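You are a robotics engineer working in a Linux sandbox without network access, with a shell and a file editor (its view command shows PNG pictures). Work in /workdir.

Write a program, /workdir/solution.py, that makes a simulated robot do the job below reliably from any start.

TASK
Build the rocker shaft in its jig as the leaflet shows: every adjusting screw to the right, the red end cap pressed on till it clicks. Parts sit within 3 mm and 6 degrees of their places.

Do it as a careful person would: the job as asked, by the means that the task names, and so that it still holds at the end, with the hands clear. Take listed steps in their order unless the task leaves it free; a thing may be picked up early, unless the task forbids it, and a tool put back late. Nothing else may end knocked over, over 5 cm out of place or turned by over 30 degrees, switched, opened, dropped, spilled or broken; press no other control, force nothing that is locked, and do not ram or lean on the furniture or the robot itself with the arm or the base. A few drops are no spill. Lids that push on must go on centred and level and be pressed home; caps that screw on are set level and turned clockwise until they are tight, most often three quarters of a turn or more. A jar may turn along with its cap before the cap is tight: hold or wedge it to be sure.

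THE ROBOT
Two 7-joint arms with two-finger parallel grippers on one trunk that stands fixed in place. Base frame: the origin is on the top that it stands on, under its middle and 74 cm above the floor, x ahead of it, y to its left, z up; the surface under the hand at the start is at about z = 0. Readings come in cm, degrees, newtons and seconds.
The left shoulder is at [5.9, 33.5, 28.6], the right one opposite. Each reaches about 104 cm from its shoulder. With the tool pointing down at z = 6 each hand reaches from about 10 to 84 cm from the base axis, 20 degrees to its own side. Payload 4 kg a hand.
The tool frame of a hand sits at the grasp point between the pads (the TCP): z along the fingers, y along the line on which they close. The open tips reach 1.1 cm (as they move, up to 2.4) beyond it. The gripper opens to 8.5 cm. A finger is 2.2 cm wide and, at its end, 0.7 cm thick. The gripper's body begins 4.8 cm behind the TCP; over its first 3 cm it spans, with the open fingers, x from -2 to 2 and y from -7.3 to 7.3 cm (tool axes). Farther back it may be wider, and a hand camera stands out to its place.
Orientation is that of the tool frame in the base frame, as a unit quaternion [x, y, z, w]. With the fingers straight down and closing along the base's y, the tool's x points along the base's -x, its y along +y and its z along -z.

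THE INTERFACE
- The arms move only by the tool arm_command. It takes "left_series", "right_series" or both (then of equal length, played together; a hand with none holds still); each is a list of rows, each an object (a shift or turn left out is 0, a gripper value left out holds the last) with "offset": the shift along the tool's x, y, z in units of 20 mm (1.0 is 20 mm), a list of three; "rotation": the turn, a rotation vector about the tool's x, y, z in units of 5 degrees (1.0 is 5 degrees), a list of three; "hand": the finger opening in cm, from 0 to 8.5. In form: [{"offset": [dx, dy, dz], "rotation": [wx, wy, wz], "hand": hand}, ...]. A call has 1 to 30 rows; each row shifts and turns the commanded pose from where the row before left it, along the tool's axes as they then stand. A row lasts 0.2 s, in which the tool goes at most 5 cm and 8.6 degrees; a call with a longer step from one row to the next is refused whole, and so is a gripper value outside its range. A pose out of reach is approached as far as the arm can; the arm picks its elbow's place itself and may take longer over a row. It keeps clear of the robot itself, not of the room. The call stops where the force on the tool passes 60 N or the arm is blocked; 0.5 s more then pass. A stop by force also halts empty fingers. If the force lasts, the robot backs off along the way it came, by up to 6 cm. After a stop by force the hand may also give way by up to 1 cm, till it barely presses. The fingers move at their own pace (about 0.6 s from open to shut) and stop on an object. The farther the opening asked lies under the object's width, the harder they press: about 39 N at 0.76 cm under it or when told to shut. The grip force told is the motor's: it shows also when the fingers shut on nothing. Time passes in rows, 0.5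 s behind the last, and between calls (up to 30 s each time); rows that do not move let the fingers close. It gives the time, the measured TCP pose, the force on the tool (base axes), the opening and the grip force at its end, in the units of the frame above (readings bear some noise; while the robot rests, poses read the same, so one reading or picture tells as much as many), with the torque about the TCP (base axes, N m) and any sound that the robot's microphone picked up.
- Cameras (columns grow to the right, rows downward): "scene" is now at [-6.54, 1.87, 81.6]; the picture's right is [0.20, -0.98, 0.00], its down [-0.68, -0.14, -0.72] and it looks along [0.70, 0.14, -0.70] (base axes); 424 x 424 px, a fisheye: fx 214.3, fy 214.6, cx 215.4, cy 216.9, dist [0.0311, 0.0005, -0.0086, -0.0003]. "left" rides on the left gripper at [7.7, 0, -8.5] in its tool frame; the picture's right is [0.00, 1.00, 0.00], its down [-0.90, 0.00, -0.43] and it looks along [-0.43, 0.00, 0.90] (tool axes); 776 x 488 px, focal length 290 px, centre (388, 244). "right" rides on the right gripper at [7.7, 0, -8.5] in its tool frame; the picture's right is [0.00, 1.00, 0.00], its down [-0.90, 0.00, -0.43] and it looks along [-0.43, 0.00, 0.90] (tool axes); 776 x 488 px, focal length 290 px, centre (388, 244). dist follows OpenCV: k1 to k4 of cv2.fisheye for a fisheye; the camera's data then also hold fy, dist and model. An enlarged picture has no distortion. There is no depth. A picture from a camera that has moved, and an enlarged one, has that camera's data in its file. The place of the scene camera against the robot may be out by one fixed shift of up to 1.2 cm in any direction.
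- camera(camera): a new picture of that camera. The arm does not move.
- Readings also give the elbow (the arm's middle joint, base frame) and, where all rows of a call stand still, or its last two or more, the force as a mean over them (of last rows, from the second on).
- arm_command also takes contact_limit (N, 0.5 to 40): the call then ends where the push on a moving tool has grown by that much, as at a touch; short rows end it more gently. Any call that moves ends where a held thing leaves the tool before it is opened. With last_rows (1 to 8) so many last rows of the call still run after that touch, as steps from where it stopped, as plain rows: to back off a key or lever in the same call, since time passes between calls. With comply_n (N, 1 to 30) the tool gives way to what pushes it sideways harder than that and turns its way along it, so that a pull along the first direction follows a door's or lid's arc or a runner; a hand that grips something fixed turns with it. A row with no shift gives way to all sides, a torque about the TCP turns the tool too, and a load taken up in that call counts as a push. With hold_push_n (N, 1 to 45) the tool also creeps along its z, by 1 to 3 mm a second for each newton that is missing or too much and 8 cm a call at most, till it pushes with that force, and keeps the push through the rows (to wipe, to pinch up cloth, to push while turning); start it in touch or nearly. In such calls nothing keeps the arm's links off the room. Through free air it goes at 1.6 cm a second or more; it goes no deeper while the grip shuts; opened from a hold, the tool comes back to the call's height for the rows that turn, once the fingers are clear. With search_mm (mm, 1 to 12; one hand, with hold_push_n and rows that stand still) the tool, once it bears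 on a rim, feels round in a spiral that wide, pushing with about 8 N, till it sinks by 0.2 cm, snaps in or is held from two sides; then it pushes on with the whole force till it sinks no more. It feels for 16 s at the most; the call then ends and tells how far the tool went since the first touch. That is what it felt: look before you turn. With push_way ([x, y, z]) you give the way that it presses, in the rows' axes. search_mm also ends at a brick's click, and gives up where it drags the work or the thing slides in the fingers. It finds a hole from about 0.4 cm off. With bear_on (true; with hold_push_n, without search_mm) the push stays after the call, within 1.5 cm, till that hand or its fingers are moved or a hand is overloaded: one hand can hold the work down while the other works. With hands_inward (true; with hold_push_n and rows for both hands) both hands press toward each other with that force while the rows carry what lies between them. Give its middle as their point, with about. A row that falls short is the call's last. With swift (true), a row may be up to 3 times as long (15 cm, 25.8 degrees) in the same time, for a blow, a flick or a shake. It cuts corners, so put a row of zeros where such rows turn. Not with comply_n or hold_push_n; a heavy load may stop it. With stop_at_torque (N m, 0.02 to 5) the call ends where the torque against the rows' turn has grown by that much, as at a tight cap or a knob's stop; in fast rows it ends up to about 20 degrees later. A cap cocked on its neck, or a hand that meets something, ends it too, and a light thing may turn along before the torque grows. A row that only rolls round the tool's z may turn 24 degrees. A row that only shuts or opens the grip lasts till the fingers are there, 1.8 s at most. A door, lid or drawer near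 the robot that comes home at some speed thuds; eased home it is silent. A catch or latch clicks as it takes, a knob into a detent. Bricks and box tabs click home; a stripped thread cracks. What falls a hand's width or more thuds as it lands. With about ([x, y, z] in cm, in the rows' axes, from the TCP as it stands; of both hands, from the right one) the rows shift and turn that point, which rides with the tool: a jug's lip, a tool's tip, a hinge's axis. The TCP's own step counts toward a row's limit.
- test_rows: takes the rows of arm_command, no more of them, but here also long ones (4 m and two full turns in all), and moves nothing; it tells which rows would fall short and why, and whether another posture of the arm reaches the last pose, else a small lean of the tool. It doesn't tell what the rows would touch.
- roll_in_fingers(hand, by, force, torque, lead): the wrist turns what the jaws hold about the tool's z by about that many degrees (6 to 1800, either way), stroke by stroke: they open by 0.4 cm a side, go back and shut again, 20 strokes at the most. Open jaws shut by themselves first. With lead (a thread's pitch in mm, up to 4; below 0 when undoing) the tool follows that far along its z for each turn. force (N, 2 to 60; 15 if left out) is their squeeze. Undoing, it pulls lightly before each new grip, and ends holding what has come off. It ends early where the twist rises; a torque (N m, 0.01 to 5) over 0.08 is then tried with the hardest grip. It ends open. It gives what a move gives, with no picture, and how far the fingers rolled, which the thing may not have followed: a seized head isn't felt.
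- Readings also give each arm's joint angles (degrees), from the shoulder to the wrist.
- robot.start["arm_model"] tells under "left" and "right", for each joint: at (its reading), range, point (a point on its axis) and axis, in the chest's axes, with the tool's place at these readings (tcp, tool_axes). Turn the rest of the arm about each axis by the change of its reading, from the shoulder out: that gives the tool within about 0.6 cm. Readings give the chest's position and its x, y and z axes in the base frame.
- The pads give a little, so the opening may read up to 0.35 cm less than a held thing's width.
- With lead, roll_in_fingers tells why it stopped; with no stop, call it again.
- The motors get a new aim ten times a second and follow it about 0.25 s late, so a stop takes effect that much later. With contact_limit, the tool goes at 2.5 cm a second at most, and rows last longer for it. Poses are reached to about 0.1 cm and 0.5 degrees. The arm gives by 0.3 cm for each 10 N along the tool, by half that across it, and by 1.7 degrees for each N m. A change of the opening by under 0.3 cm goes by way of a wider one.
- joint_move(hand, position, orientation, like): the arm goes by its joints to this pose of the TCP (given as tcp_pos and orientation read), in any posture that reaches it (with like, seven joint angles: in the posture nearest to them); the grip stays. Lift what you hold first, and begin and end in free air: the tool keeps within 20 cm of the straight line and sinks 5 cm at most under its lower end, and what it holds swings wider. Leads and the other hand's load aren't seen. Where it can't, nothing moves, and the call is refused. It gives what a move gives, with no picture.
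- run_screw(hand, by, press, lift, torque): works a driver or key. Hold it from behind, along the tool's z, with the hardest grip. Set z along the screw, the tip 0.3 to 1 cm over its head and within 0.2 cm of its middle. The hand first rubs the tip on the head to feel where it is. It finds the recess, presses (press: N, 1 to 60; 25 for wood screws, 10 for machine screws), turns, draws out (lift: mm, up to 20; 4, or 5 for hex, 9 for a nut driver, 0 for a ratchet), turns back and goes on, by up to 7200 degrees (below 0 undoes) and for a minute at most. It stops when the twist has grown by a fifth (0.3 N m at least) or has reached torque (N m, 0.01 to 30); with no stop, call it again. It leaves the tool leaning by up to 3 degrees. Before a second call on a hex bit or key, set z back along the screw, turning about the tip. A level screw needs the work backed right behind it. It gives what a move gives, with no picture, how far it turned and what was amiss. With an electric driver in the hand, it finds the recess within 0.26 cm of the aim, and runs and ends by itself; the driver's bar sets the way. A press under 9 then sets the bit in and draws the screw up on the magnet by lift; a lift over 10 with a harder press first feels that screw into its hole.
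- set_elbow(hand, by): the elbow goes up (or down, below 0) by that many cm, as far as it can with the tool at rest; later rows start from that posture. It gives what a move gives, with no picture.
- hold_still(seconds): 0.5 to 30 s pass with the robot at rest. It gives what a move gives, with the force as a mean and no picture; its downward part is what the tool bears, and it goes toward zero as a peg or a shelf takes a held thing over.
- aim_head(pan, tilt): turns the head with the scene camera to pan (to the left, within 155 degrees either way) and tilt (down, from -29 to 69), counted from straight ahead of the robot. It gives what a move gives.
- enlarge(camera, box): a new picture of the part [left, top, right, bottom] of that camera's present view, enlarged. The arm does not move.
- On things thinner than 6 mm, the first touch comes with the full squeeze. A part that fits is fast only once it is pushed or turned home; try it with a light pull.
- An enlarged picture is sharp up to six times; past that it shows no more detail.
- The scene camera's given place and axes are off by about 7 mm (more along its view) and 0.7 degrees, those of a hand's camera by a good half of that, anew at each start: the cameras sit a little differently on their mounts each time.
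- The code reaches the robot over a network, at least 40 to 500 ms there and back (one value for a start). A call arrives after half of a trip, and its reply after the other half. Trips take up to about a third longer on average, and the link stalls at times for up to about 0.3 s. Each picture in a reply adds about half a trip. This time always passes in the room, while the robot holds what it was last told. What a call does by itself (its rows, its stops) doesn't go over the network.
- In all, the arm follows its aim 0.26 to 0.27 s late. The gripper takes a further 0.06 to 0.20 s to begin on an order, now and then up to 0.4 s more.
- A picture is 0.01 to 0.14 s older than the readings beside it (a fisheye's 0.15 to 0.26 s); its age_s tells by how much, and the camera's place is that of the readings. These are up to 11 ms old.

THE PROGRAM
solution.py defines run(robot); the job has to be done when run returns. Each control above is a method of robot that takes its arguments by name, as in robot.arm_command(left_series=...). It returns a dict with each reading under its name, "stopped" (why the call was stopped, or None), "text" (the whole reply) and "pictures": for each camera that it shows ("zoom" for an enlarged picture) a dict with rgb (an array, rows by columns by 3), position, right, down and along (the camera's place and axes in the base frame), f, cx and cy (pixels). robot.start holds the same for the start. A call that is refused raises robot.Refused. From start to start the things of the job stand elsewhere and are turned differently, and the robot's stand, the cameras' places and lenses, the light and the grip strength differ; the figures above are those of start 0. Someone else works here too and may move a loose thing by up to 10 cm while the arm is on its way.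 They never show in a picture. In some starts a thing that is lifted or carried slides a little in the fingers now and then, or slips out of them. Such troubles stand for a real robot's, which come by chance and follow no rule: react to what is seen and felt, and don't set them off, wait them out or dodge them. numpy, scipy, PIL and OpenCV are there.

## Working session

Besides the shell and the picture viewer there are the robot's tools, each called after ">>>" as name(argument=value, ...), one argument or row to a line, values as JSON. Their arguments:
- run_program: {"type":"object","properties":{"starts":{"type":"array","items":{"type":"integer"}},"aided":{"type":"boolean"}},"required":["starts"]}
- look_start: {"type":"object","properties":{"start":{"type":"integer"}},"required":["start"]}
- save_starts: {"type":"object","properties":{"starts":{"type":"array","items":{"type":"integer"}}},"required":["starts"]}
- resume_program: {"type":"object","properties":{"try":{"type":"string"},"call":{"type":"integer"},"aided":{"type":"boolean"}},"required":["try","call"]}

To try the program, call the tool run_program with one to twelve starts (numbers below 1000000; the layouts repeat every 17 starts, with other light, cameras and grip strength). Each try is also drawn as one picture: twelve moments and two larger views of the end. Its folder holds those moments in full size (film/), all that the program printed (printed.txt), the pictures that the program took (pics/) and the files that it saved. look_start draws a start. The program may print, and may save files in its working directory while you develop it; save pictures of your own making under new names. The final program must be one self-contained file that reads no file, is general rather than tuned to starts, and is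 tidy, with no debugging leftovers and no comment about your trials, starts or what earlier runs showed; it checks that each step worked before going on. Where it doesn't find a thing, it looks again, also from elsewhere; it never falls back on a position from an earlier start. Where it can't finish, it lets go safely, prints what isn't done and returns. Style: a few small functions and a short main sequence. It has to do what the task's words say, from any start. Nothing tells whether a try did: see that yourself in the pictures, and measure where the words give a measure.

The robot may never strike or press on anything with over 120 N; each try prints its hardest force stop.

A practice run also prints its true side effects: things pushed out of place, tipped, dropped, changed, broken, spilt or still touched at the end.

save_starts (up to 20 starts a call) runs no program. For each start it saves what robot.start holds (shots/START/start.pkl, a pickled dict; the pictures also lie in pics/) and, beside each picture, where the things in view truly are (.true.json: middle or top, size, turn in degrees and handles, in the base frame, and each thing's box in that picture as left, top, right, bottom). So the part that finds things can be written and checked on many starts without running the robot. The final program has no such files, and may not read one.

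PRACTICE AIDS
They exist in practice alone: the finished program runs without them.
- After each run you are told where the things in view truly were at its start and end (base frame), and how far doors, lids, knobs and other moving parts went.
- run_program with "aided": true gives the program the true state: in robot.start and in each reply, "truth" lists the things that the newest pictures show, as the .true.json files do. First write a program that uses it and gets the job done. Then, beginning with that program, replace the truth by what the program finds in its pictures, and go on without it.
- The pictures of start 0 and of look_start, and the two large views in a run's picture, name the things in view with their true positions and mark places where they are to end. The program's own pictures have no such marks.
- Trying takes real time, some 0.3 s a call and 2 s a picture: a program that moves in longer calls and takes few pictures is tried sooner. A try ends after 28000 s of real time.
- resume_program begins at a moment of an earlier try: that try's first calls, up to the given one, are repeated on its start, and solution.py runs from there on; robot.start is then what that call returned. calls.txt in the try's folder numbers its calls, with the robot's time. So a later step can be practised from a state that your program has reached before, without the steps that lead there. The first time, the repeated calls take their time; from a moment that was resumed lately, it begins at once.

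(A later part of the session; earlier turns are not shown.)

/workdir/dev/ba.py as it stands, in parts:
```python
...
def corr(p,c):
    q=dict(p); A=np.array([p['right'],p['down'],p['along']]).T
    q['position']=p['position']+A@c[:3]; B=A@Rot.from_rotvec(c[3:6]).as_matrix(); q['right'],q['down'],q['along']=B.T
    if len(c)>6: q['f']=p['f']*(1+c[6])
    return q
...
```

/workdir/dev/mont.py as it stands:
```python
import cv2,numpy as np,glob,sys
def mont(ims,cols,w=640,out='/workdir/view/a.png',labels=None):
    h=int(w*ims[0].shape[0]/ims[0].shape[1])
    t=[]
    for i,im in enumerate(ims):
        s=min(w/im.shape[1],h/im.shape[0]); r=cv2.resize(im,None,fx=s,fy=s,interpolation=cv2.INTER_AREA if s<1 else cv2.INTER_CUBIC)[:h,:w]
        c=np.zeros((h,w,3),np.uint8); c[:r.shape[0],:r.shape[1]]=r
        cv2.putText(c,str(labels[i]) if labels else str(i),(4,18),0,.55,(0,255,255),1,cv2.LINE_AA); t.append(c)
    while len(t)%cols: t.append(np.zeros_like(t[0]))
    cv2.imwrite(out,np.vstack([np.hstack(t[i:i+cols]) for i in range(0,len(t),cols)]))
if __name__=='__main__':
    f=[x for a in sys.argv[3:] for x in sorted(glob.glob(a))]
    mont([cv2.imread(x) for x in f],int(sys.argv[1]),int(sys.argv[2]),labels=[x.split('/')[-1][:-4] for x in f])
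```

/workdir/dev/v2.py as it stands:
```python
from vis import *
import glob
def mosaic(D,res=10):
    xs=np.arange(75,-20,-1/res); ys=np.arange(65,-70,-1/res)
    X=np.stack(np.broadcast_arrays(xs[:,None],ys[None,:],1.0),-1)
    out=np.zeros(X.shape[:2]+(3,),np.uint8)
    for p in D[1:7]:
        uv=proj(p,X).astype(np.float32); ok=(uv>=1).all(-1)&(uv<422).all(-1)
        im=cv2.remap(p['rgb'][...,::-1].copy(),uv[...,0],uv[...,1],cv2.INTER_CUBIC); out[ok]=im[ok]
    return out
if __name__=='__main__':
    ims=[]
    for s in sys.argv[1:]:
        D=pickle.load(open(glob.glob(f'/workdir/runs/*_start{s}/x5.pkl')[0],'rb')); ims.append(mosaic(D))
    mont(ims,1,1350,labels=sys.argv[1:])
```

View /workdir/view/b.png

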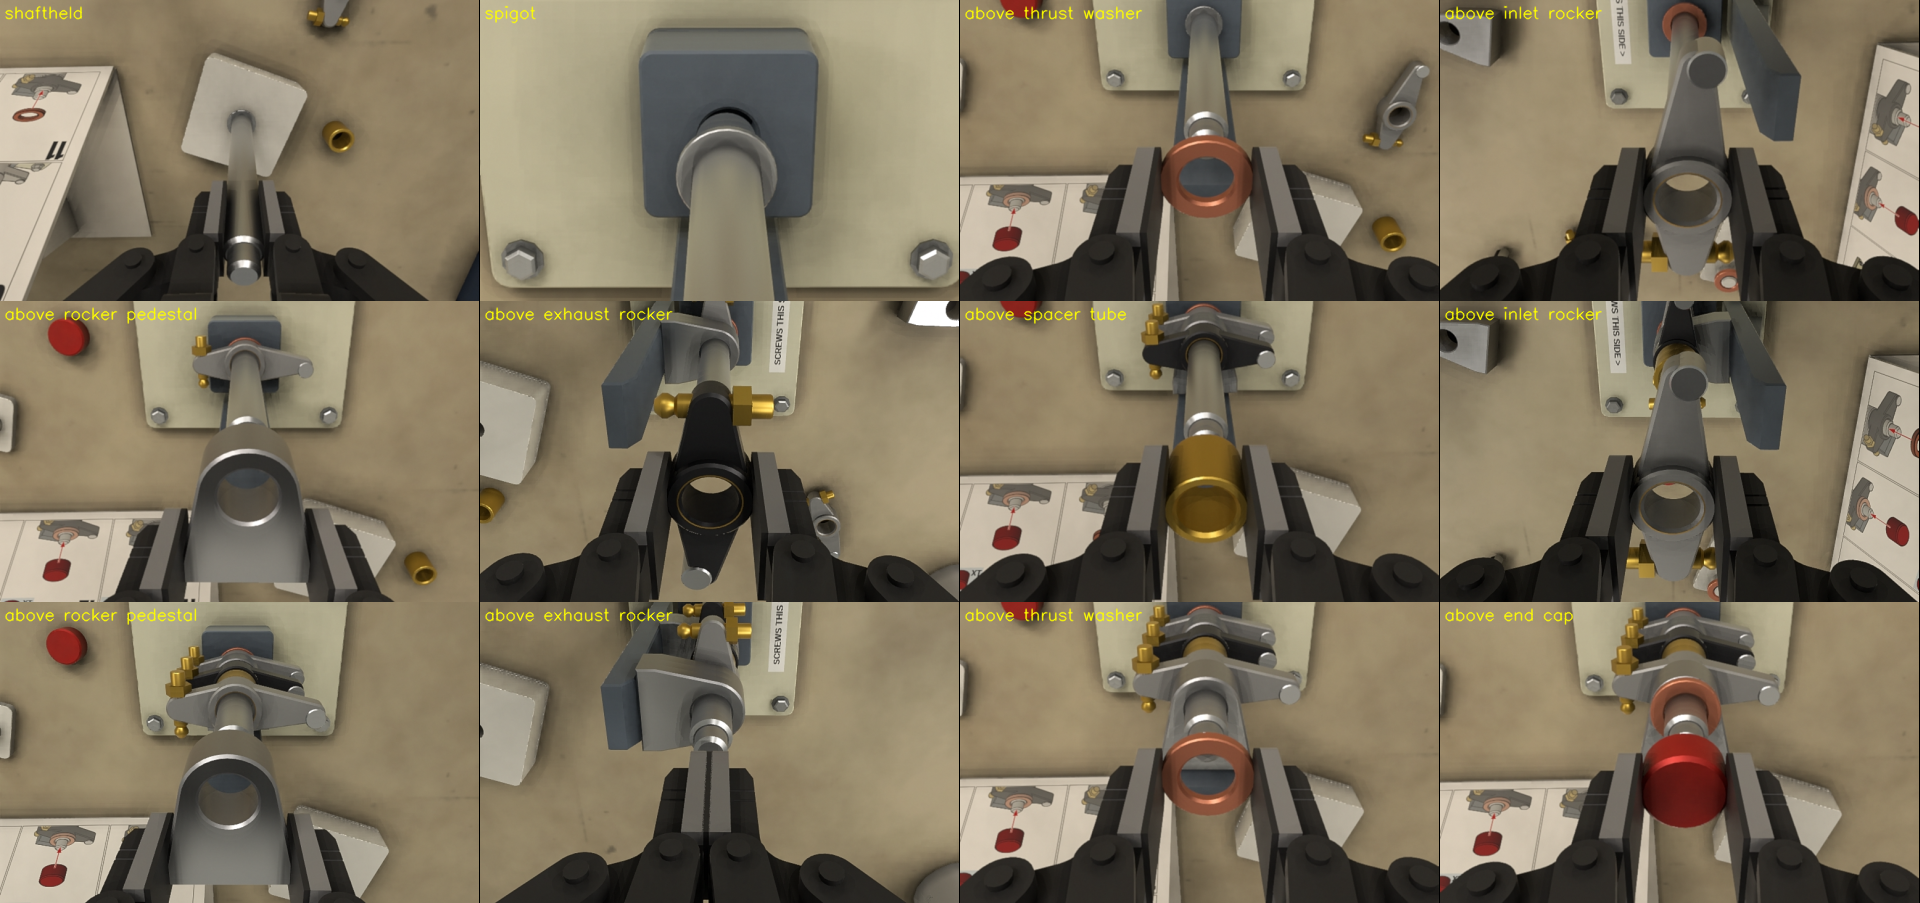

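View /workdir/view/a.png

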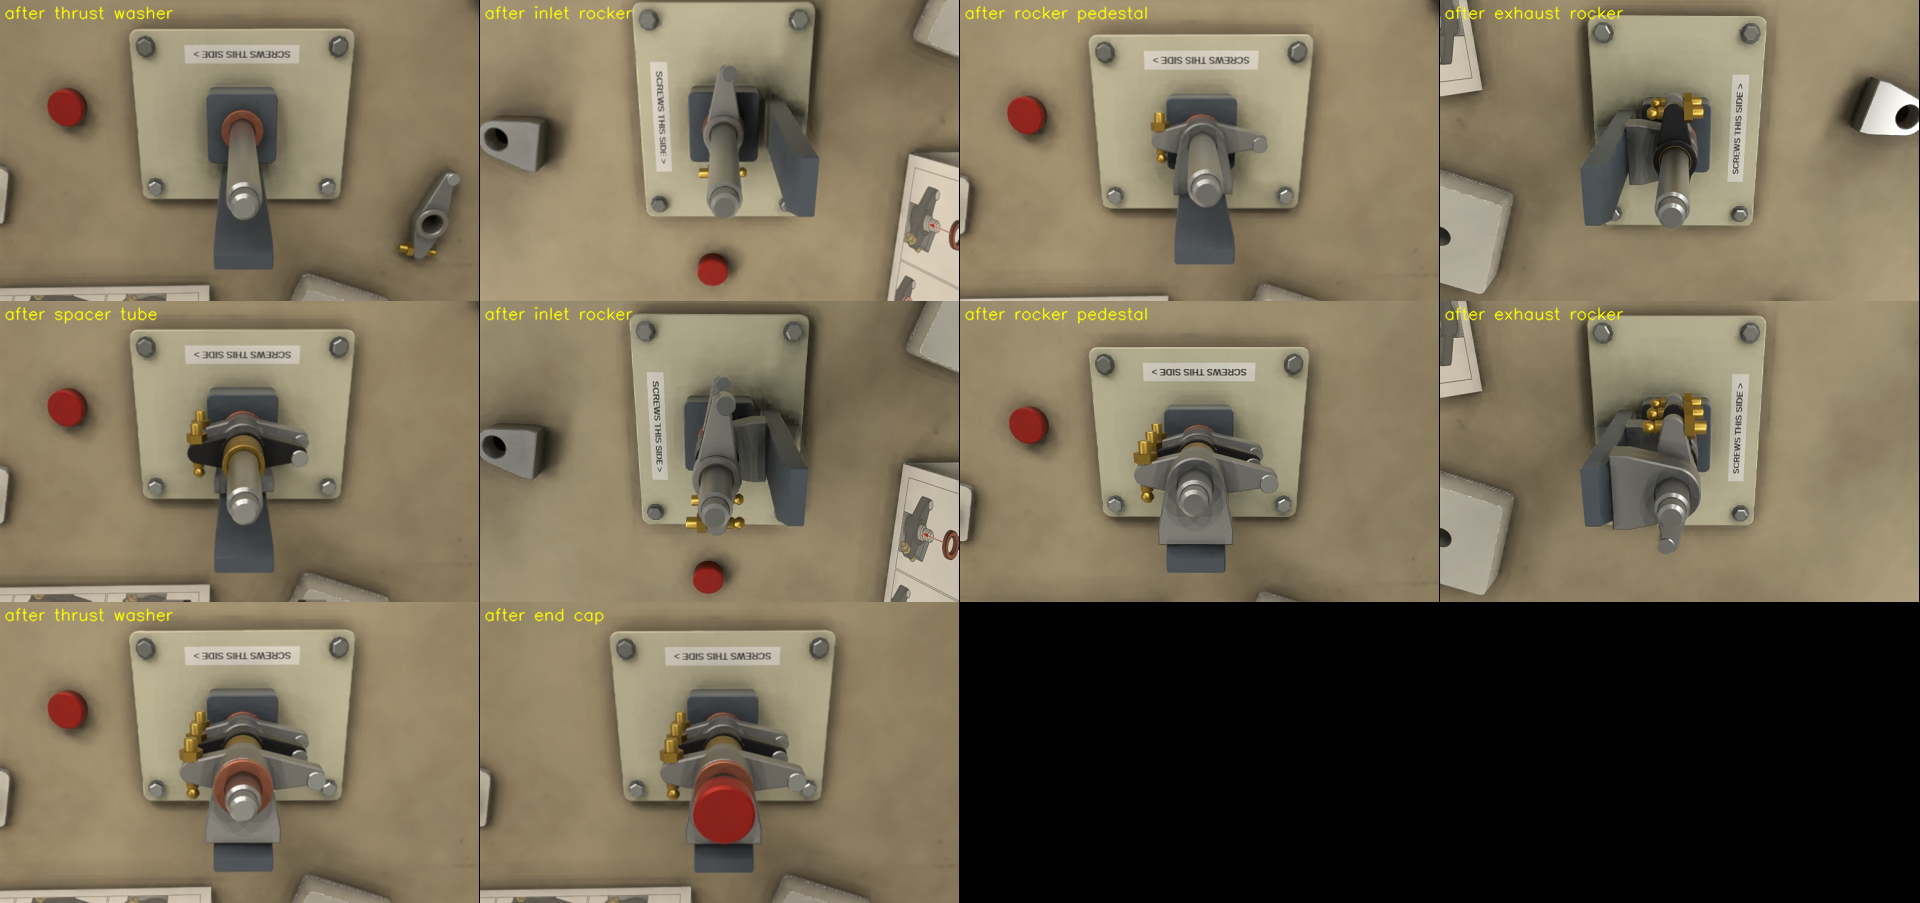

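```bash
cd /workdir; cat > dev/v6.py <<'E'
from vis import *
from v2 import mosaic
import glob
ims=[]
for s in sys.argv[1:]:
    D=pickle.load(open(glob.glob(f'/workdir/runs/*_start{s}/x5.pkl')[0],'rb')); im=mosaic(D)[150:750,250:1100]
    f=cv2.GaussianBlur(im[...,::-1].astype(np.float32),(0,0),.8)+6
    t=np.median(f.reshape(-1,3),0); print(s,t)
    l=np.log(f/t); L=l[...,1]; a=l[...,0]-l[...,1]; b=l[...,2]-l[...,1]
    ims+=[im,cv2.applyColorMap(np.clip(128+a*400,0,255).astype(np.uint8),cv2.COLORMAP_TURBO),cv2.applyColorMap(np.clip(128+b*400,0,255).astype(np.uint8),cv2.COLORMAP_TURBO)]
mont(ims,3,660)
E
python3 dev/v6.py 21 25 27 26
```

```text
21 [149.437 133.905 109.574]
25 [162.982 159.278 142.76 ]
27 [175.165 164.02  133.502]
26 [127.38  118.923 103.532]
```

View /workdir/view/a.png

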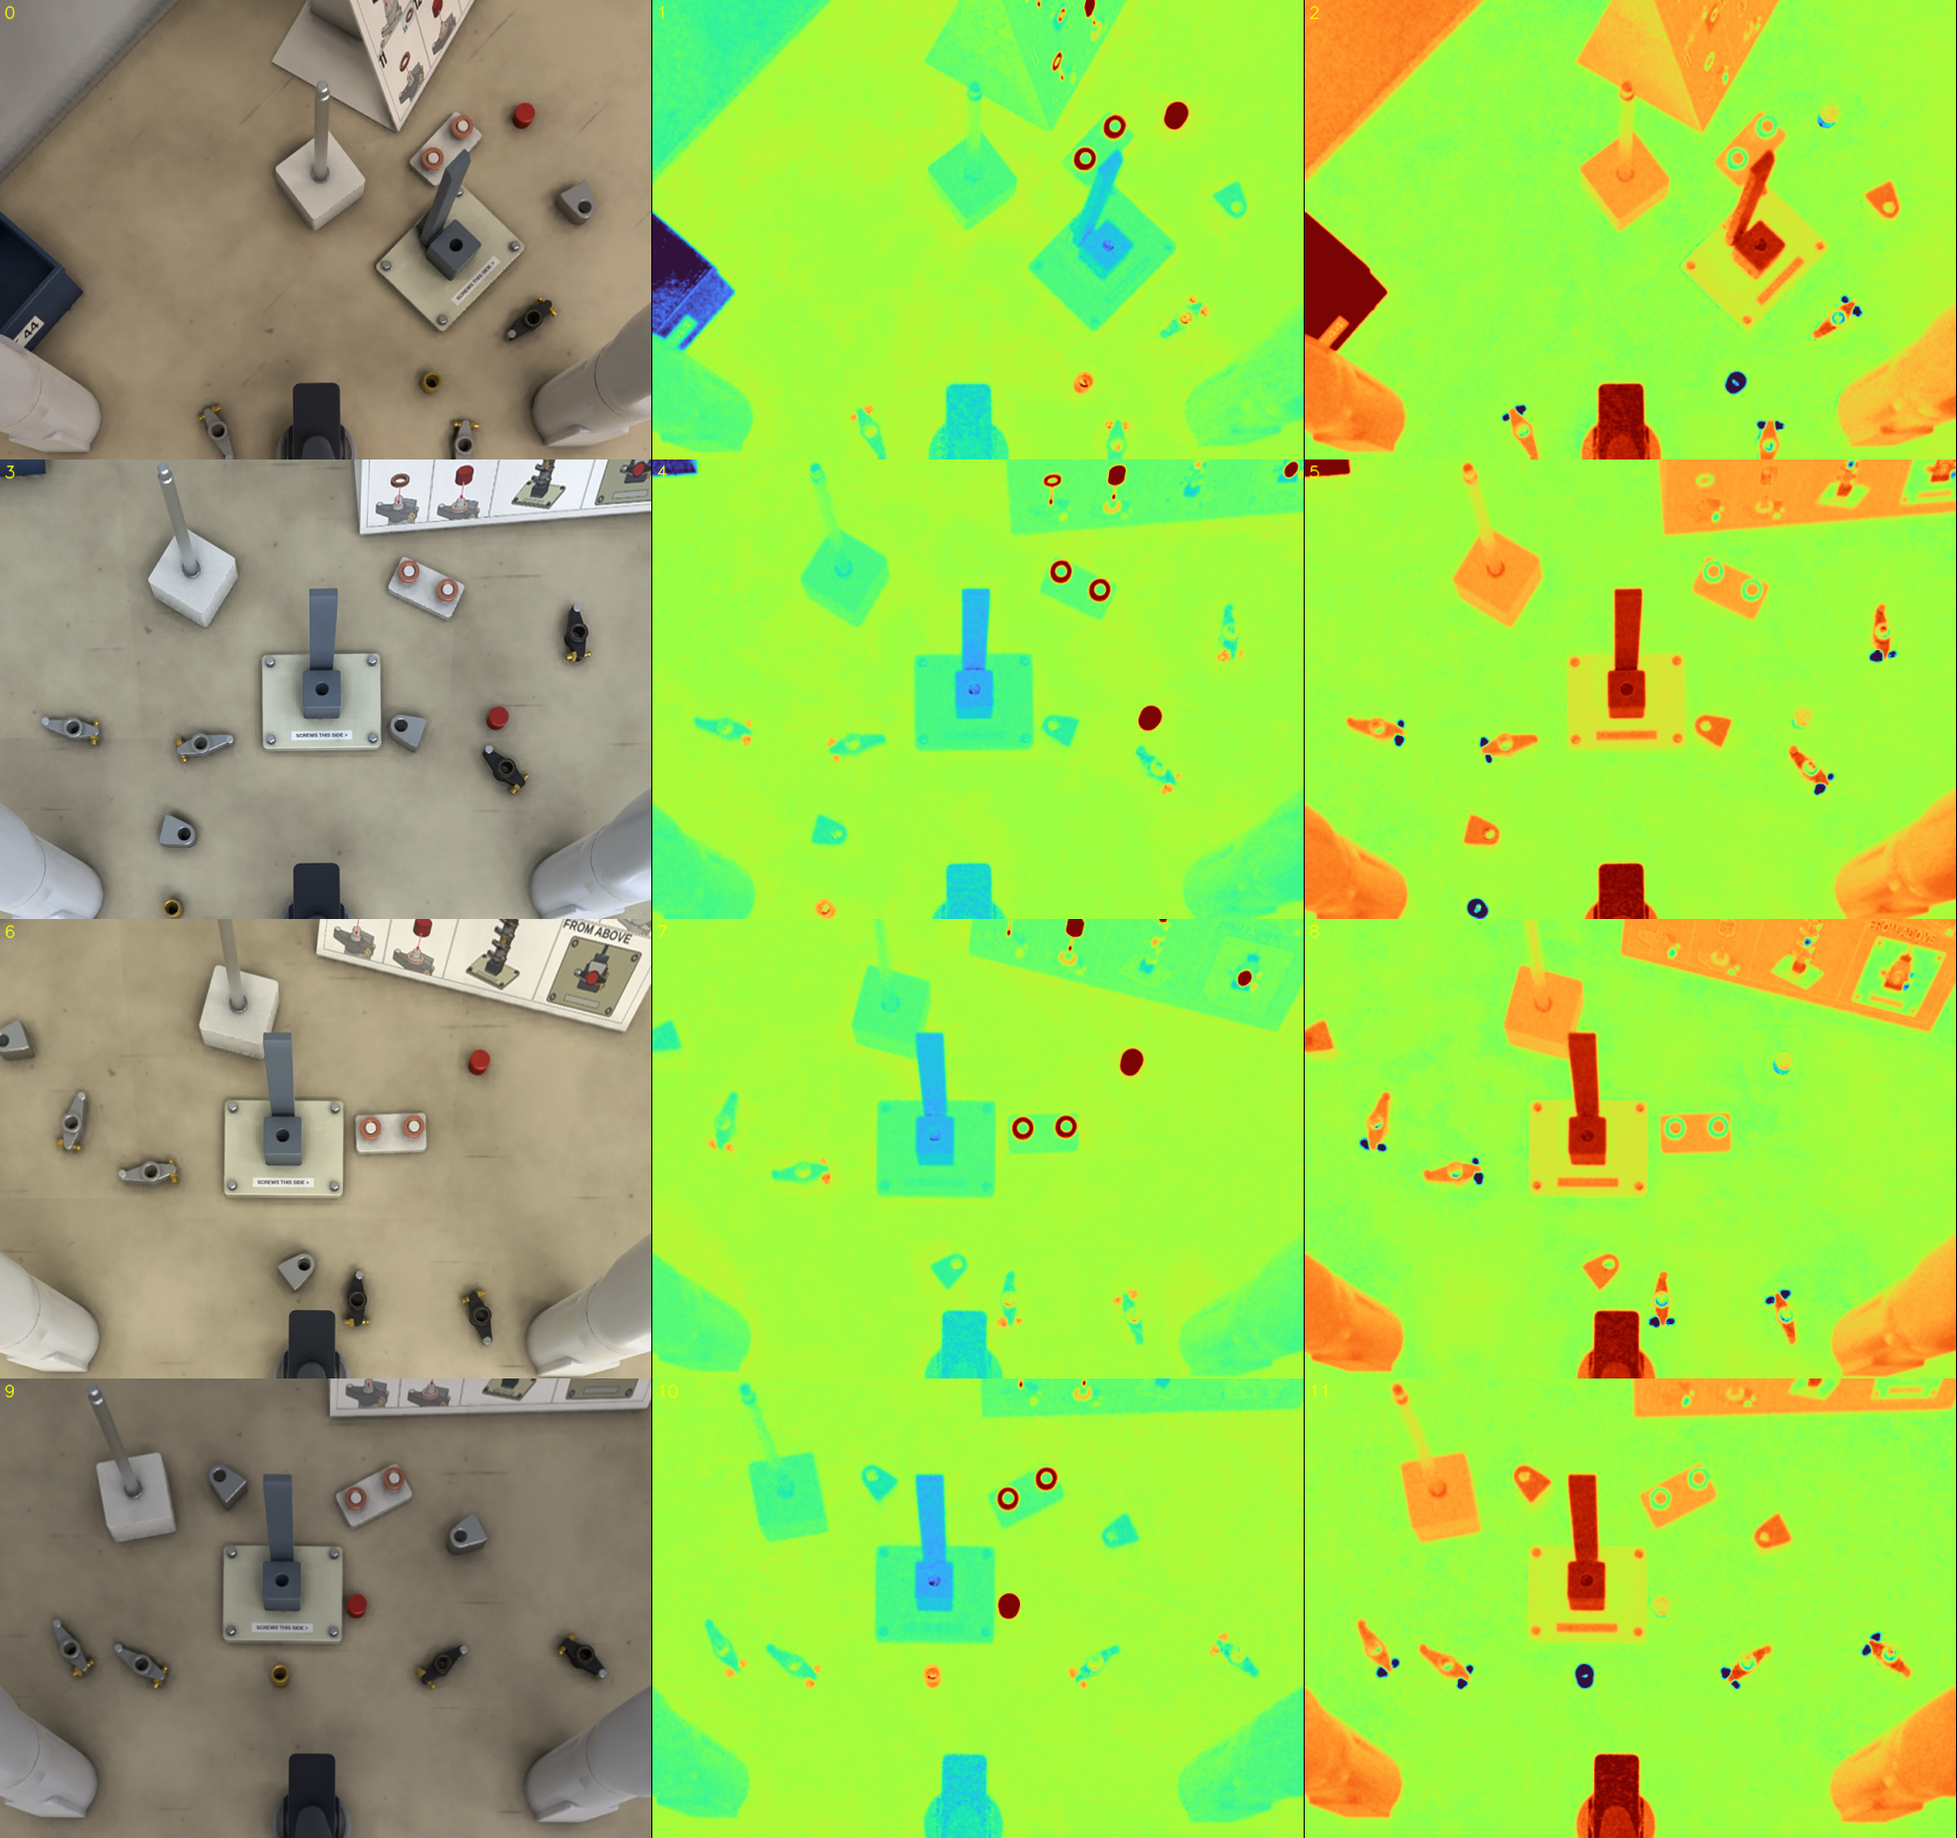

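```bash
mkdir -p /workdir/src; cd /workdir; cat > src/a_shapes.py <<'E'
"""Builds the rocker shaft in its jig. Lengths are in cm, angles in degrees, poses are 4 x 4 matrices."""
from dataclasses import dataclass
from functools import cached_property
from itertools import product

import cv2
import numpy as np
from numpy.linalg import inv, norm
from scipy.spatial import ConvexHull
from scipy.spatial.transform import Rotation


# ---------------------------------------------------------------- poses and solids

def shift(x=0.0, y=0.0, z=0.0):
    pose = np.eye(4)
    pose[:3, 3] = x, y, z
    return pose


def twist(step):
    """The pose for three shifts and a rotation vector."""
    pose = shift(*step[:3])
    pose[:3, :3] = cv2.Rodrigues(np.radians(np.array(step[3:], float)))[0]
    return pose


def turn(x=0.0, y=0.0, z=0.0):
    return twist([0, 0, 0, x, y, z])


def apply(pose, points):
    return np.asarray(points) @ pose[..., :3, :3].swapaxes(-1, -2) + (pose[:3, 3] if pose.ndim == 2 else pose[:, None, :3, 3])


def unit(vector):
    return vector / np.maximum(norm(vector, axis=-1, keepdims=True), 1e-9)


def heading(vector):
    return np.degrees(np.arctan2(vector[1], vector[0]))


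def angle(a, b):
    return np.degrees(np.arccos(np.clip(np.dot(unit(a), unit(b)), -1, 1)))


def box(xs, ys, zs):
    return np.array(list(product(xs, ys, zs)), float)


def drum(radius, zs, x=0.0, y=0.0, sides=32):
    around = np.arange(sides) * 2 * np.pi / sides
    return np.array([(x + radius * np.cos(a), y + radius * np.sin(a), z) for z in zs for a in around])


def slab(width, depth, zs, corner):
    """A plate with rounded corners."""
    return np.vstack([drum(corner, zs, x * (width / 2 - corner), y * (depth / 2 - corner), 16)
                      for x in (-1, 1) for y in (-1, 1)])


def rod(a, b, radius):
    a, b = np.asarray(a, float), np.asarray(b, float)
    ring = Rotation.align_vectors([b - a], [[0, 0, 1]])[0].apply(drum(radius, [0], sides=12))
    return np.vstack([a + ring, b + ring])


class Solid:
    """A union of convex pieces, each given as its colour and its corners."""

    def __init__(self, *pieces, step=0.12):
        self.colours = [colour for colour, _ in pieces]
        self.hulls = [ConvexHull(corners) for _, corners in pieces]
        self.corners = [hull.points[hull.vertices] for hull in self.hulls]
        self.planes = [np.unique(hull.equations.round(5), axis=0) for hull in self.hulls]
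        self.points = np.vstack(self.corners)
        self.step = step

    @cached_property
    def edges(self):
        """Points along the edges, each with its direction, its two faces' normals and the length it stands for."""
        rows = []
        for index, hull in enumerate(self.hulls):
            others = [planes for i, planes in enumerate(self.planes) if i != index]
            for i, k in product(range(len(hull.simplices)), range(3)):
                j = hull.neighbors[i, k]
                normals = hull.equations[[i, j], :3]
                if j > i and normals[0] @ normals[1] < 0.99999:
                    a, b = hull.points[np.delete(hull.simplices[i], k)]
                    count = int(np.ceil(norm(b - a) / self.step))
                    for point in a + (b - a) * (np.arange(count)[:, None] + 0.5) / count:
                        if all((planes[:, :3] @ point + planes[:, 3]).max() > -1e-3 for planes in others):
                            rows.append([*point, *unit(b - a), *normals.ravel(), norm(b - a) / count])
        return np.array(rows)

    def hides(self, eye, points):
        """Which points lie behind this solid, seen from the eye."""
        hidden = np.zeros(len(points), bool)
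        for planes in self.planes:
            near = points @ planes[:, :3].T + planes[:, 3] + 0.004
            rate = planes[:, :3] @ eye + planes[:, 3] + 0.004 - near
            cross = -near / np.where(np.abs(rate) < 1e-9, 1e-9, rate)
            hidden |= np.where(rate < 0, cross, 0).max(1).clip(0) < np.where(rate >= 0, cross, 1).min(1).clip(None, 1)
        return hidden

    def distance(self, points, reach):
        """How far the points are from this solid at least; those beyond reach may read as infinite."""
        gap = np.full(len(points), np.inf)
        near = np.flatnonzero(((points > self.points.min(0) - reach) & (points < self.points.max(0) + reach)).all(1))
        if len(near):
            gap[near] = np.min([(points[near] @ planes[:, :3].T + planes[:, 3]).max(1) for planes in self.planes], axis=0)
        return gap


# ---------------------------------------------------------------- the things of the job
# A part's origin is the middle of its bore, with z along it; x and y lie as in the jig when it is built in.
# The jig's origin is under its socket; x points to the screws' side and y to the guide bar.

def bevelled(radius, low, high, bevel):
    return np.vstack([drum(radius, (low + bevel, high - bevel)), drum(radius - bevel, (low, high))])


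def bore(*zs, radius=0.83):
    return [("hole", drum(radius, (z - 0.002, z + 0.002))) for z in zs]


def rocker(colour, reach):
    along_y = turn(x=-90)
    return Solid((colour, drum(1.3, (-0.8, 0.8))),
                 (colour, np.vstack([drum(1.15, (-0.6, 0.6)), drum(0.55, (-0.6, 0.6), 2.7)])),
                 (colour, np.vstack([drum(1.15, (-0.6, 0.6)), drum(0.48, (-0.6, 0.6), -reach)])),
                 ("steel", drum(0.48, (0.6, 0.75), -reach, 0.2)),
                 ("brass", apply(along_y, drum(0.32, (-1.7, 1.5), 2.65, sides=16))),
                 ("brass", apply(along_y, drum(0.58, (-1.1, -0.6), 2.65, sides=6))),
                 *bore(-0.8, 0.8))


SHAFT = Solid(("steel", bevelled(0.8, 0, 16.3, 0.15)), ("steel", drum(1.2, (2.5, 2.8))),
              ("steel", bevelled(0.6, 16.0, 17.2, 0.15)), step=0.25)
WASHER = Solid(("copper", drum(1.37, (-0.2, 0.2))), *bore(-0.2, 0.2))
SPACER = Solid(("brass", drum(1.1, (-1.1, 1.1))), *bore(-1.1, 1.1))
CAP = Solid(("red", drum(1.3, (-0.7, 0.7))), *bore(-0.7, radius=0.65))
INLET, EXHAUST = rocker("steel", 3.8), rocker("black", 3.2)
PEDESTAL = Solid(("steel", np.vstack([drum(1.4, (-1, 1)), box((-1.9, 1.9), (2.2, 3.0), (-1, 1))])), *bore(-1, 1))
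JIG = Solid(("plate", slab(15.6, 12.4, (0, 0.8), 0.5)), ("blue", slab(4.8, 4.8, (0.8, 4.0), 0.4)),
            ("blue", box((-1.5, 1.5), (3.05, 4.25), (0.8, 16.3))),
            ("white", box((-4, 4), (-5.25, -4.05), (0.8, 0.81))), *bore(4.0), step=0.25)
E
cat > src/b_see.py <<'E'


# ---------------------------------------------------------------- pictures

class View:
    """A pinhole picture and the pose of its camera."""

    def __init__(self, rgb, pose, focal, centre):
        self.rgb, self.pose, self.focal, self.centre = rgb, pose, focal, np.array(centre, float)

    @classmethod
    def of(cls, picture):
        pose = shift(*picture["position"])
        pose[:3, :3] = Rotation.from_matrix(np.array([picture[k] for k in ("right", "down", "along")]).T).as_matrix()
        return cls(picture["rgb"], pose, picture["f"], (picture["cx"], picture["cy"]))

    def project(self, points, camera=None):
        seen = apply(inv(self.pose if camera is None else camera), points)
        return seen[..., :2] / np.maximum(seen[..., 2:], 1e-3) * self.focal + self.centre

    def inside(self, pixels, border=2):
        return ((pixels > border) & (pixels < np.array(self.rgb.shape[1::-1]) - 1 - border)).all(-1)

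    @cached_property
    def tones(self):
        return np.log(cv2.GaussianBlur(self.rgb.astype(np.float32), (0, 0), 0.8) + 25)


def outline(view, solid, pose, screens):
    """The edge points of a solid that show in the view: place in the solid, weight, pixel, normal, pixels per cm."""
    edges = solid.edges
    eye = apply(inv(pose), view.pose[:3, 3])
    facing = np.einsum("nfk,nk->nf", edges[:, 6:12].reshape(-1, 2, 3), eye - edges[:, :3]) > 0
    sharp = np.einsum("nk,nk->n", edges[:, 6:9], edges[:, 9:12]) < 0.8
    edges = edges[(facing[:, 0] != facing[:, 1]) | (facing.all(1) & sharp)]
    points = apply(pose, edges[:, :3])
    shown = view.inside(view.project(points))
    for screen, place in [(solid, pose), *screens]:
        shown &= ~screen.hides(apply(inv(place), view.pose[:3, 3]), apply(inv(place), points))
    edges, points = edges[shown], points[shown]
    pixels = view.project(points)
    along = (view.project(apply(pose, edges[:, :3] + 0.01 * edges[:, 3:6])) - pixels) / 0.01
    scale = view.focal / apply(inv(view.pose), points)[:, 2]
    return edges[:, :3], edges[:, 12] * norm(along, axis=1) / scale, pixels, unit(along)[:, ::-1] * [1, -1], scale


def edge_offsets(view, pixels, normals, spread):
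    """Across each edge point: the offset in pixels of the likeliest step in the picture, and how clear it is."""
    steps = np.linspace(-2.5, 2.5, 41)
    spread = np.maximum(spread, 1.2)[:, None]
    along = normals[:, None, ::-1] * [1, -1]
    where = (pixels[:, None] + (steps * spread)[..., None] * normals[:, None]).astype(np.float32)
    half = np.maximum(1.0, spread / 8)[..., None] * normals[:, None]

    def tone(offset):
        return cv2.remap(view.tones, (where + offset).astype(np.float32), None, cv2.INTER_LINEAR, borderMode=cv2.BORDER_REPLICATE)

    step = norm(sum(tone(half + k * along) - tone(-half + k * along) for k in (-1.5, 0, 1.5)), axis=-1) / 3
    peak = (step >= np.roll(step, 1, 1)) & (step >= np.roll(step, -1, 1))
    merit = peak * step / (step + 0.12) * np.exp(-steps ** 2 / 2)
    best = merit[:, 1:-1].argmax(1) + 1
    row = np.arange(len(best))
    before, at, after = (step[row, best + k] for k in (-1, 0, 1))
    fine = np.clip((after - before) / (2 * np.maximum(2 * at - before - after, 1e-6)), -0.5, 0.5)
    return (steps[best] + fine * (steps[1] - steps[0])) * spread[:, 0], merit[row, best]


def fit(views, solid, pose, freedom, screens=(), camera_freedom=(0,) * 6, spreads=(0.25, 0.15, 0.1, 0.06, 0.04, 0.03)):
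    """Moves the solid, and if allowed the camera on its mount, till its edges lie on those in the views.

    A freedom gives the likely size of each of the three shifts and three turns. Returns the pose, the camera's
    correction and a score from 0 to 1 for how well the edges were met."""
    sizes = np.array([*freedom, *camera_freedom], float)
    free = np.eye(12)[sizes > 0] * sizes
    guess, score = np.zeros(len(free)), 0.0

    def placed(values):
        step = values @ free
        return pose @ twist(step[:6]), twist(step[6:])

    for spread in np.repeat(spreads, 2):
        slopes, misses, merits, lengths = [np.eye(len(free))], [-guess], [], []
        place, mount = placed(guess)
        nudged = [placed(guess + 1e-3 * axis) for axis in np.eye(len(free))]
        for view in views:
            given, view.pose = view.pose, view.pose @ mount
            points, length, pixels, normals, scale = outline(view, solid, place, screens)
            view.pose = given
            if len(points) < 10:
                continue
            offset, merit = edge_offsets(view, pixels, normals, spread * scale)
            weight = np.sqrt(merit * length / 0.3) / (spread * scale + 0.5)
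            moved = [((view.project(apply(p, points), given @ m) - pixels) * normals).sum(1) / 1e-3 for p, m in nudged]
            slopes.append(np.reshape(moved, (len(free), len(points))).T * weight[:, None])
            misses.append(offset * weight)
            merits.append(merit)
            lengths.append(length)
        if not merits:
            return pose, np.eye(4), 0.0
        guess = guess + np.linalg.lstsq(np.vstack(slopes), np.concatenate(misses), rcond=None)[0]
        score = np.average(np.concatenate(merits), weights=np.concatenate(lengths))
    return *placed(guess), score
E
cat > dev/t.py <<'E'
import sys,glob,pickle,time
sys.path.insert(0,'/workdir/dev')
from mont import mont
for _f in sorted(glob.glob('/workdir/src/*.py')): exec(compile(open(_f).read(),_f,'exec'))
np.set_printoptions(precision=3,suppress=True,linewidth=170)
def draw(view,items,screens=(),k=1,im=None,col=(0,255,0)):
    if im is None: im=cv2.resize(view.rgb[...,::-1],None,fx=k,fy=k,interpolation=cv2.INTER_CUBIC)
    for s,p in items:
        for u in outline(view,s,p,screens)[2]: cv2.circle(im,tuple((((u+.5)*k-.5)*16).round().astype(int)),14,col,-1,cv2.LINE_AA,4)
    return im
def crop(view,im,s,p,k,pad=15):
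    u=view.project(apply(p,s.points))*k; lo=np.maximum(u.min(0)-pad,0).astype(int); hi=(u.max(0)+pad).astype(int)
    return im[lo[1]:hi[1],lo[0]:hi[0]]
def desc(p): return np.r_[p[:3,3],heading(p[:3,0]),angle(p[:3,2],np.array([0,0,1.]))]
E
cat > dev/t1.py <<'E'
from t import *
D=pickle.load(open('/workdir/runs/004_start0/x1.pkl','rb'))
for i,p in enumerate(D): print(i,p['tag'],p['hand'],round(p['f']),np.round(p['position'],1),np.round(p['along'],2))
D=pickle.load(open('/workdir/runs/005_start0/x2.pkl','rb'))
for i,p in enumerate(D): print(i,p['tag'],p['hand'],round(p['f']),np.round(p['position'],1),np.round(p['along'],2))
print(pickle.load(open('/workdir/dev/c0left.pkl','rb')))
E
python3 dev/t1.py; cat dev/ba.py | head -20
```

```text
0 over left 290 [28.1 10.1 44.3] [ 0.43  0.   -0.9 ]
1 jig left 982 [28.6  5.7 38.8] [ 0.43  0.   -0.9 ]
2 jig left 508 [19.9  6.1 31.4] [ 0.71 -0.01 -0.7 ]
3 jig left 697 [21.  20.6 34.3] [ 0.46 -0.45 -0.76]
4 jig left 745 [30.1 25.4 34. ] [ 0.   -0.65 -0.76]
5 jig left 751 [36.1 22.9 35.5] [-0.21 -0.58 -0.79]
6 jig left 750 [36.  22.8 35.5] [-0.22 -0.58 -0.79]
7 inlet left 1555 [35.9 22.8 35.5] [-0.22 -0.58 -0.79]
8 inlet left 1627 [38.6 22.4 32.5] [ 0.   -0.43 -0.9 ]
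9 inlet left 1625 [38.1 35.3 28.5] [ 0.   -0.77 -0.63]
10 ped left 1214 [38.1 35.3 28.5] [ 0.   -0.77 -0.63]
11 ped left 1626 [34.8 32.1 32.8] [ 0.   -0.43 -0.9 ]
12 ped left 1593 [34.6 39.7 30.4] [-0.   -0.65 -0.76]
13 spacer left 1736 [34.6 39.6 30.4] [-0.   -0.65 -0.76]
14 spacer left 1738 [36.2 37.7 30.7] [-0.   -0.63 -0.78]
15 spacer left 1738 [36.3 37.7 30.7] [ 0.   -0.63 -0.78]
16 shaft left 730 [36.6 37.4 30.7] [ 0.   -0.63 -0.77]
17 shaft left 1738 [36.6 37.4 30.7] [ 0.   -0.63 -0.77]
18 shaft left 1736 [36.6 37.4 30.7] [ 0.   -0.63 -0.77]
19 exh right 1516 [ 20.5 -18.   30.6] [ 0.43  0.   -0.9 ]
20 exh right 1536 [ 10.5 -17.6  28.2] [ 0.71 -0.   -0.7 ]
21 exh right 1520 [ 21.7 -28.2  28.8] [ 0.11  0.64 -0.76]
22 cap right 1527 [27.2 -8.8 30.5] [ 0.43 -0.   -0.9 ]
23 cap right 1531 [16.9 -9.  27.8] [ 0.72  0.   -0.7 ]
24 cap right 1520 [ 28.4 -19.1  28.7] [ 0.11  0.64 -0.76]
25 wash right 1530 [ 33.1 -19.4  32. ] [ 0.44  0.   -0.9 ]
26 wash right 1521 [ 23.1 -19.3  29.1] [ 0.71 -0.   -0.7 ]
27 wash right 1526 [ 34.1 -29.7  30.2] [ 0.11  0.64 -0.76]
0 grip0_8.5 left 749 [29.9 25.2 45.4] [-0.   -0.99 -0.17]
1 tips0_8.5 left 1737 [30.  25.2 45.4] [-0.   -0.99 -0.17]
2 grip0_2.6 left 749 [30.  25.2 45.4] [-0.   -0.99 -0.17]
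3 tips0_2.6 left 1737 [30.  25.2 45.4] [-0.   -0.99 -0.17]
4 grip90_8.5 left 751 [30.  25.3 45.7] [-0.   -0.99 -0.17]
5 tips90_8.5 left 1736 [30.  25.3 45.7] [-0.   -0.99 -0.17]
6 grip90_2.6 left 751 [30.  25.3 45.7] [-0.   -0.99 -0.17]
7 tips90_2.6 left 1736 [30.  25.3 45.7] [-0.   -0.99 -0.17]
8 scene grip scene 474 [-6.5  1.9 81.6] [ 0.7   0.14 -0.7 ]
9 jigside left 542 [31.  26.4 17.7] [ 0.   -0.94 -0.34]
10 bartop left 1738 [31.  26.4 17.7] [ 0.   -0.94 -0.34]
11 block left 1435 [31.  26.4 17.7] [ 0.   -0.94 -0.34]
12 shaft left 586 [32.8 28.2 22.4] [ 0.67 -0.66 -0.34]
13 shafttop left 1738 [32.8 28.2 22.4] [ 0.67 -0.66 -0.34]
14 collar left 1736 [32.8 28.2 22.4] [ 0.67 -0.66 -0.34]
15 shafttop left 1738 [37.5 23.  33.6] [ 0.51 -0.51 -0.7 ]
16 collar left 1736 [37.5 23.  33.6] [ 0.51 -0.51 -0.7 ]
17 fingers8.5 left 290 [37.5 23.  33.6] [ 0.51 -0.51 -0.69]
18 fingers5 left 290 [37.5 23.  33.6] [ 0.51 -0.51 -0.69]
19 fingers2.6 left 290 [37.5 23.  33.6] [ 0.51 -0.51 -0.69]
20 fingers1.5 left 290 [37.5 23.  33.6] [ 0.51 -0.51 -0.69]
21 fingers0 left 290 [37.5 23.  33.6] [ 0.51 -0.51 -0.69]
[-0.145 -0.167  0.057 -0.01  -0.002  0.001]
# feature-based hand-eye check on saved pictures
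import sys; sys.path.insert(0,'/workdir/dev')
from vis import *
from scipy.optimize import least_squares
def corr(p,c):
    q=dict(p); A=np.array([p['right'],p['down'],p['along']]).T
    q['position']=p['position']+A@c[:3]; B=A@Rot.from_rotvec(c[3:6]).as_matrix(); q['right'],q['down'],q['along']=B.T
    if len(c)>6: q['f']=p['f']*(1+c[6])
    return q
def rays(p,uv):
    d=np.c_[(uv-[p['cx'],p['cy']])/p['f'],np.ones(len(uv))]@np.array([p['right'],p['down'],p['along']]); return d/np.linalg.norm(d,axis=1)[:,None]
def calib(D,n=6):
    sift=cv2.SIFT_create(contrastThreshold=.02); F=[sift.detectAndCompute(cv2.cvtColor(p['rgb'],cv2.COLOR_RGB2GRAY),None) for p in D]; M=[]
    for i in range(len(D)):
        for j in range(i):
            if np.linalg.norm(D[i]['position']-D[j]['position'])<4 or F[i][1] is None or F[j][1] is None or len(F[j][0])<3: continue
            m=[a for a,b in cv2.BFMatcher().knnMatch(F[i][1],F[j][1],k=2) if a.distance<.7*b.distance]
            if len(m)>=4: M.append((i,j,np.array([F[i][0][a.queryIdx].pt for a in m]),np.array([F[j][0][a.trainIdx].pt for a in m])))
    def res(c):
        out=[]; Q=[corr(p,c) for p in D]
```

```bash
cd /workdir; python3 - <<'E'
s=open('src/b_see.py').read()
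s=s.replace('''class View:
    """A pinhole picture and the pose of its camera."""

    def __init__(self, rgb, pose, focal, centre):
        self.rgb, self.pose, self.focal, self.centre = rgb, pose, focal, np.array(centre, float)

''','''@dataclass
class View:
    """A pinhole picture, as the logarithm of its colours, and the pose of its camera."""
    tones: np.ndarray
    pose: np.ndarray
    focal: float
    centre: tuple

''')
s=s.replace('''        return cls(picture["rgb"], pose, picture["f"], (picture["cx"], picture["cy"]))

    def project(self, points, camera=None):
        seen = apply(inv(self.pose if camera is None else camera), points)
''','''        tones = np.log(cv2.GaussianBlur(picture["rgb"].astype(np.float32), (0, 0), 0.8) + 15)
        return cls(tones, pose, picture["f"], (picture["cx"], picture["cy"]))

    def on(self, mount):
        return replace(self, pose=self.pose @ mount)

    def project(self, points):
        seen = apply(inv(self.pose), points)
''')
s=s.replace('''np.array(self.rgb.shape[1::-1]) - 1 - border)).all(-1)

    @cached_property
    def tones(self):
        return np.log(cv2.GaussianBlur(self.rgb.astype(np.float32), (0, 0), 0.8) + 25)
''','''np.array(self.tones.shape[1::-1]) - 1 - border)).all(-1)
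''')
s=s.replace('''            given, view.pose = view.pose, view.pose @ mount
            points, length, pixels, normals, scale = outline(view, solid, place, screens)
            view.pose = given
''','''            points, length, pixels, normals, scale = outline(view.on(mount), solid, place, screens)
''')
s=s.replace("view.project(apply(p, points), given @ m)","view.on(m).project(apply(p, points))")
open('src/b_see.py','w').write(s)
s=open('src/a_shapes.py').read()
s=s.replace("import dataclass","import dataclass, replace"); open('src/a_shapes.py','w').write(s)
s=open('dev/t.py').read()
s=s.replace("cv2.resize(view.rgb[...,::-1],","cv2.resize(np.clip(np.exp(view.tones)-15,0,255).astype(np.uint8)[...,::-1],"); open('dev/t.py','w').write(s)
E
cat > dev/t1.py <<'E'
from t import *
D=pickle.load(open('/workdir/runs/004_start0/x1.pkl','rb')); E=pickle.load(open('/workdir/runs/005_start0/x2.pkl','rb'))
V=[View.of(D[i]) for i in (1,2,3,4,5)]+[View.of(E[9])]
t=time.time()
J,M,sc=fit(V,JIG,shift(31,4,0)@turn(z=-90),(1,1,0,0,0,3),camera_freedom=(.4,.4,.4,.5,.5,.5),spreads=(.5,.3,.15,.1,.06,.04,.03))
print(desc(J),M[:3,3],Rotation.from_matrix(M[:3,:3]).as_rotvec(degrees=True),sc,time.time()-t)
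ims=[]
for v in V[:4]+[View.of(E[10]),View.of(E[11])]:
    v=v.on(M); ims.append(crop(v,draw(v,[(JIG,J)],k=2),JIG,J,2))
mont(ims,3,660)
pickle.dump((J,M),open('/workdir/dev/cal0.pkl','wb'))
E
python3 dev/t1.py
```

```text
[ 30.959   3.974   0.    -90.245   0.   ] [-0.141 -0.204  0.124] [-0.49  -0.208  0.254] 0.5591151705890259 0.5765068531036377
```

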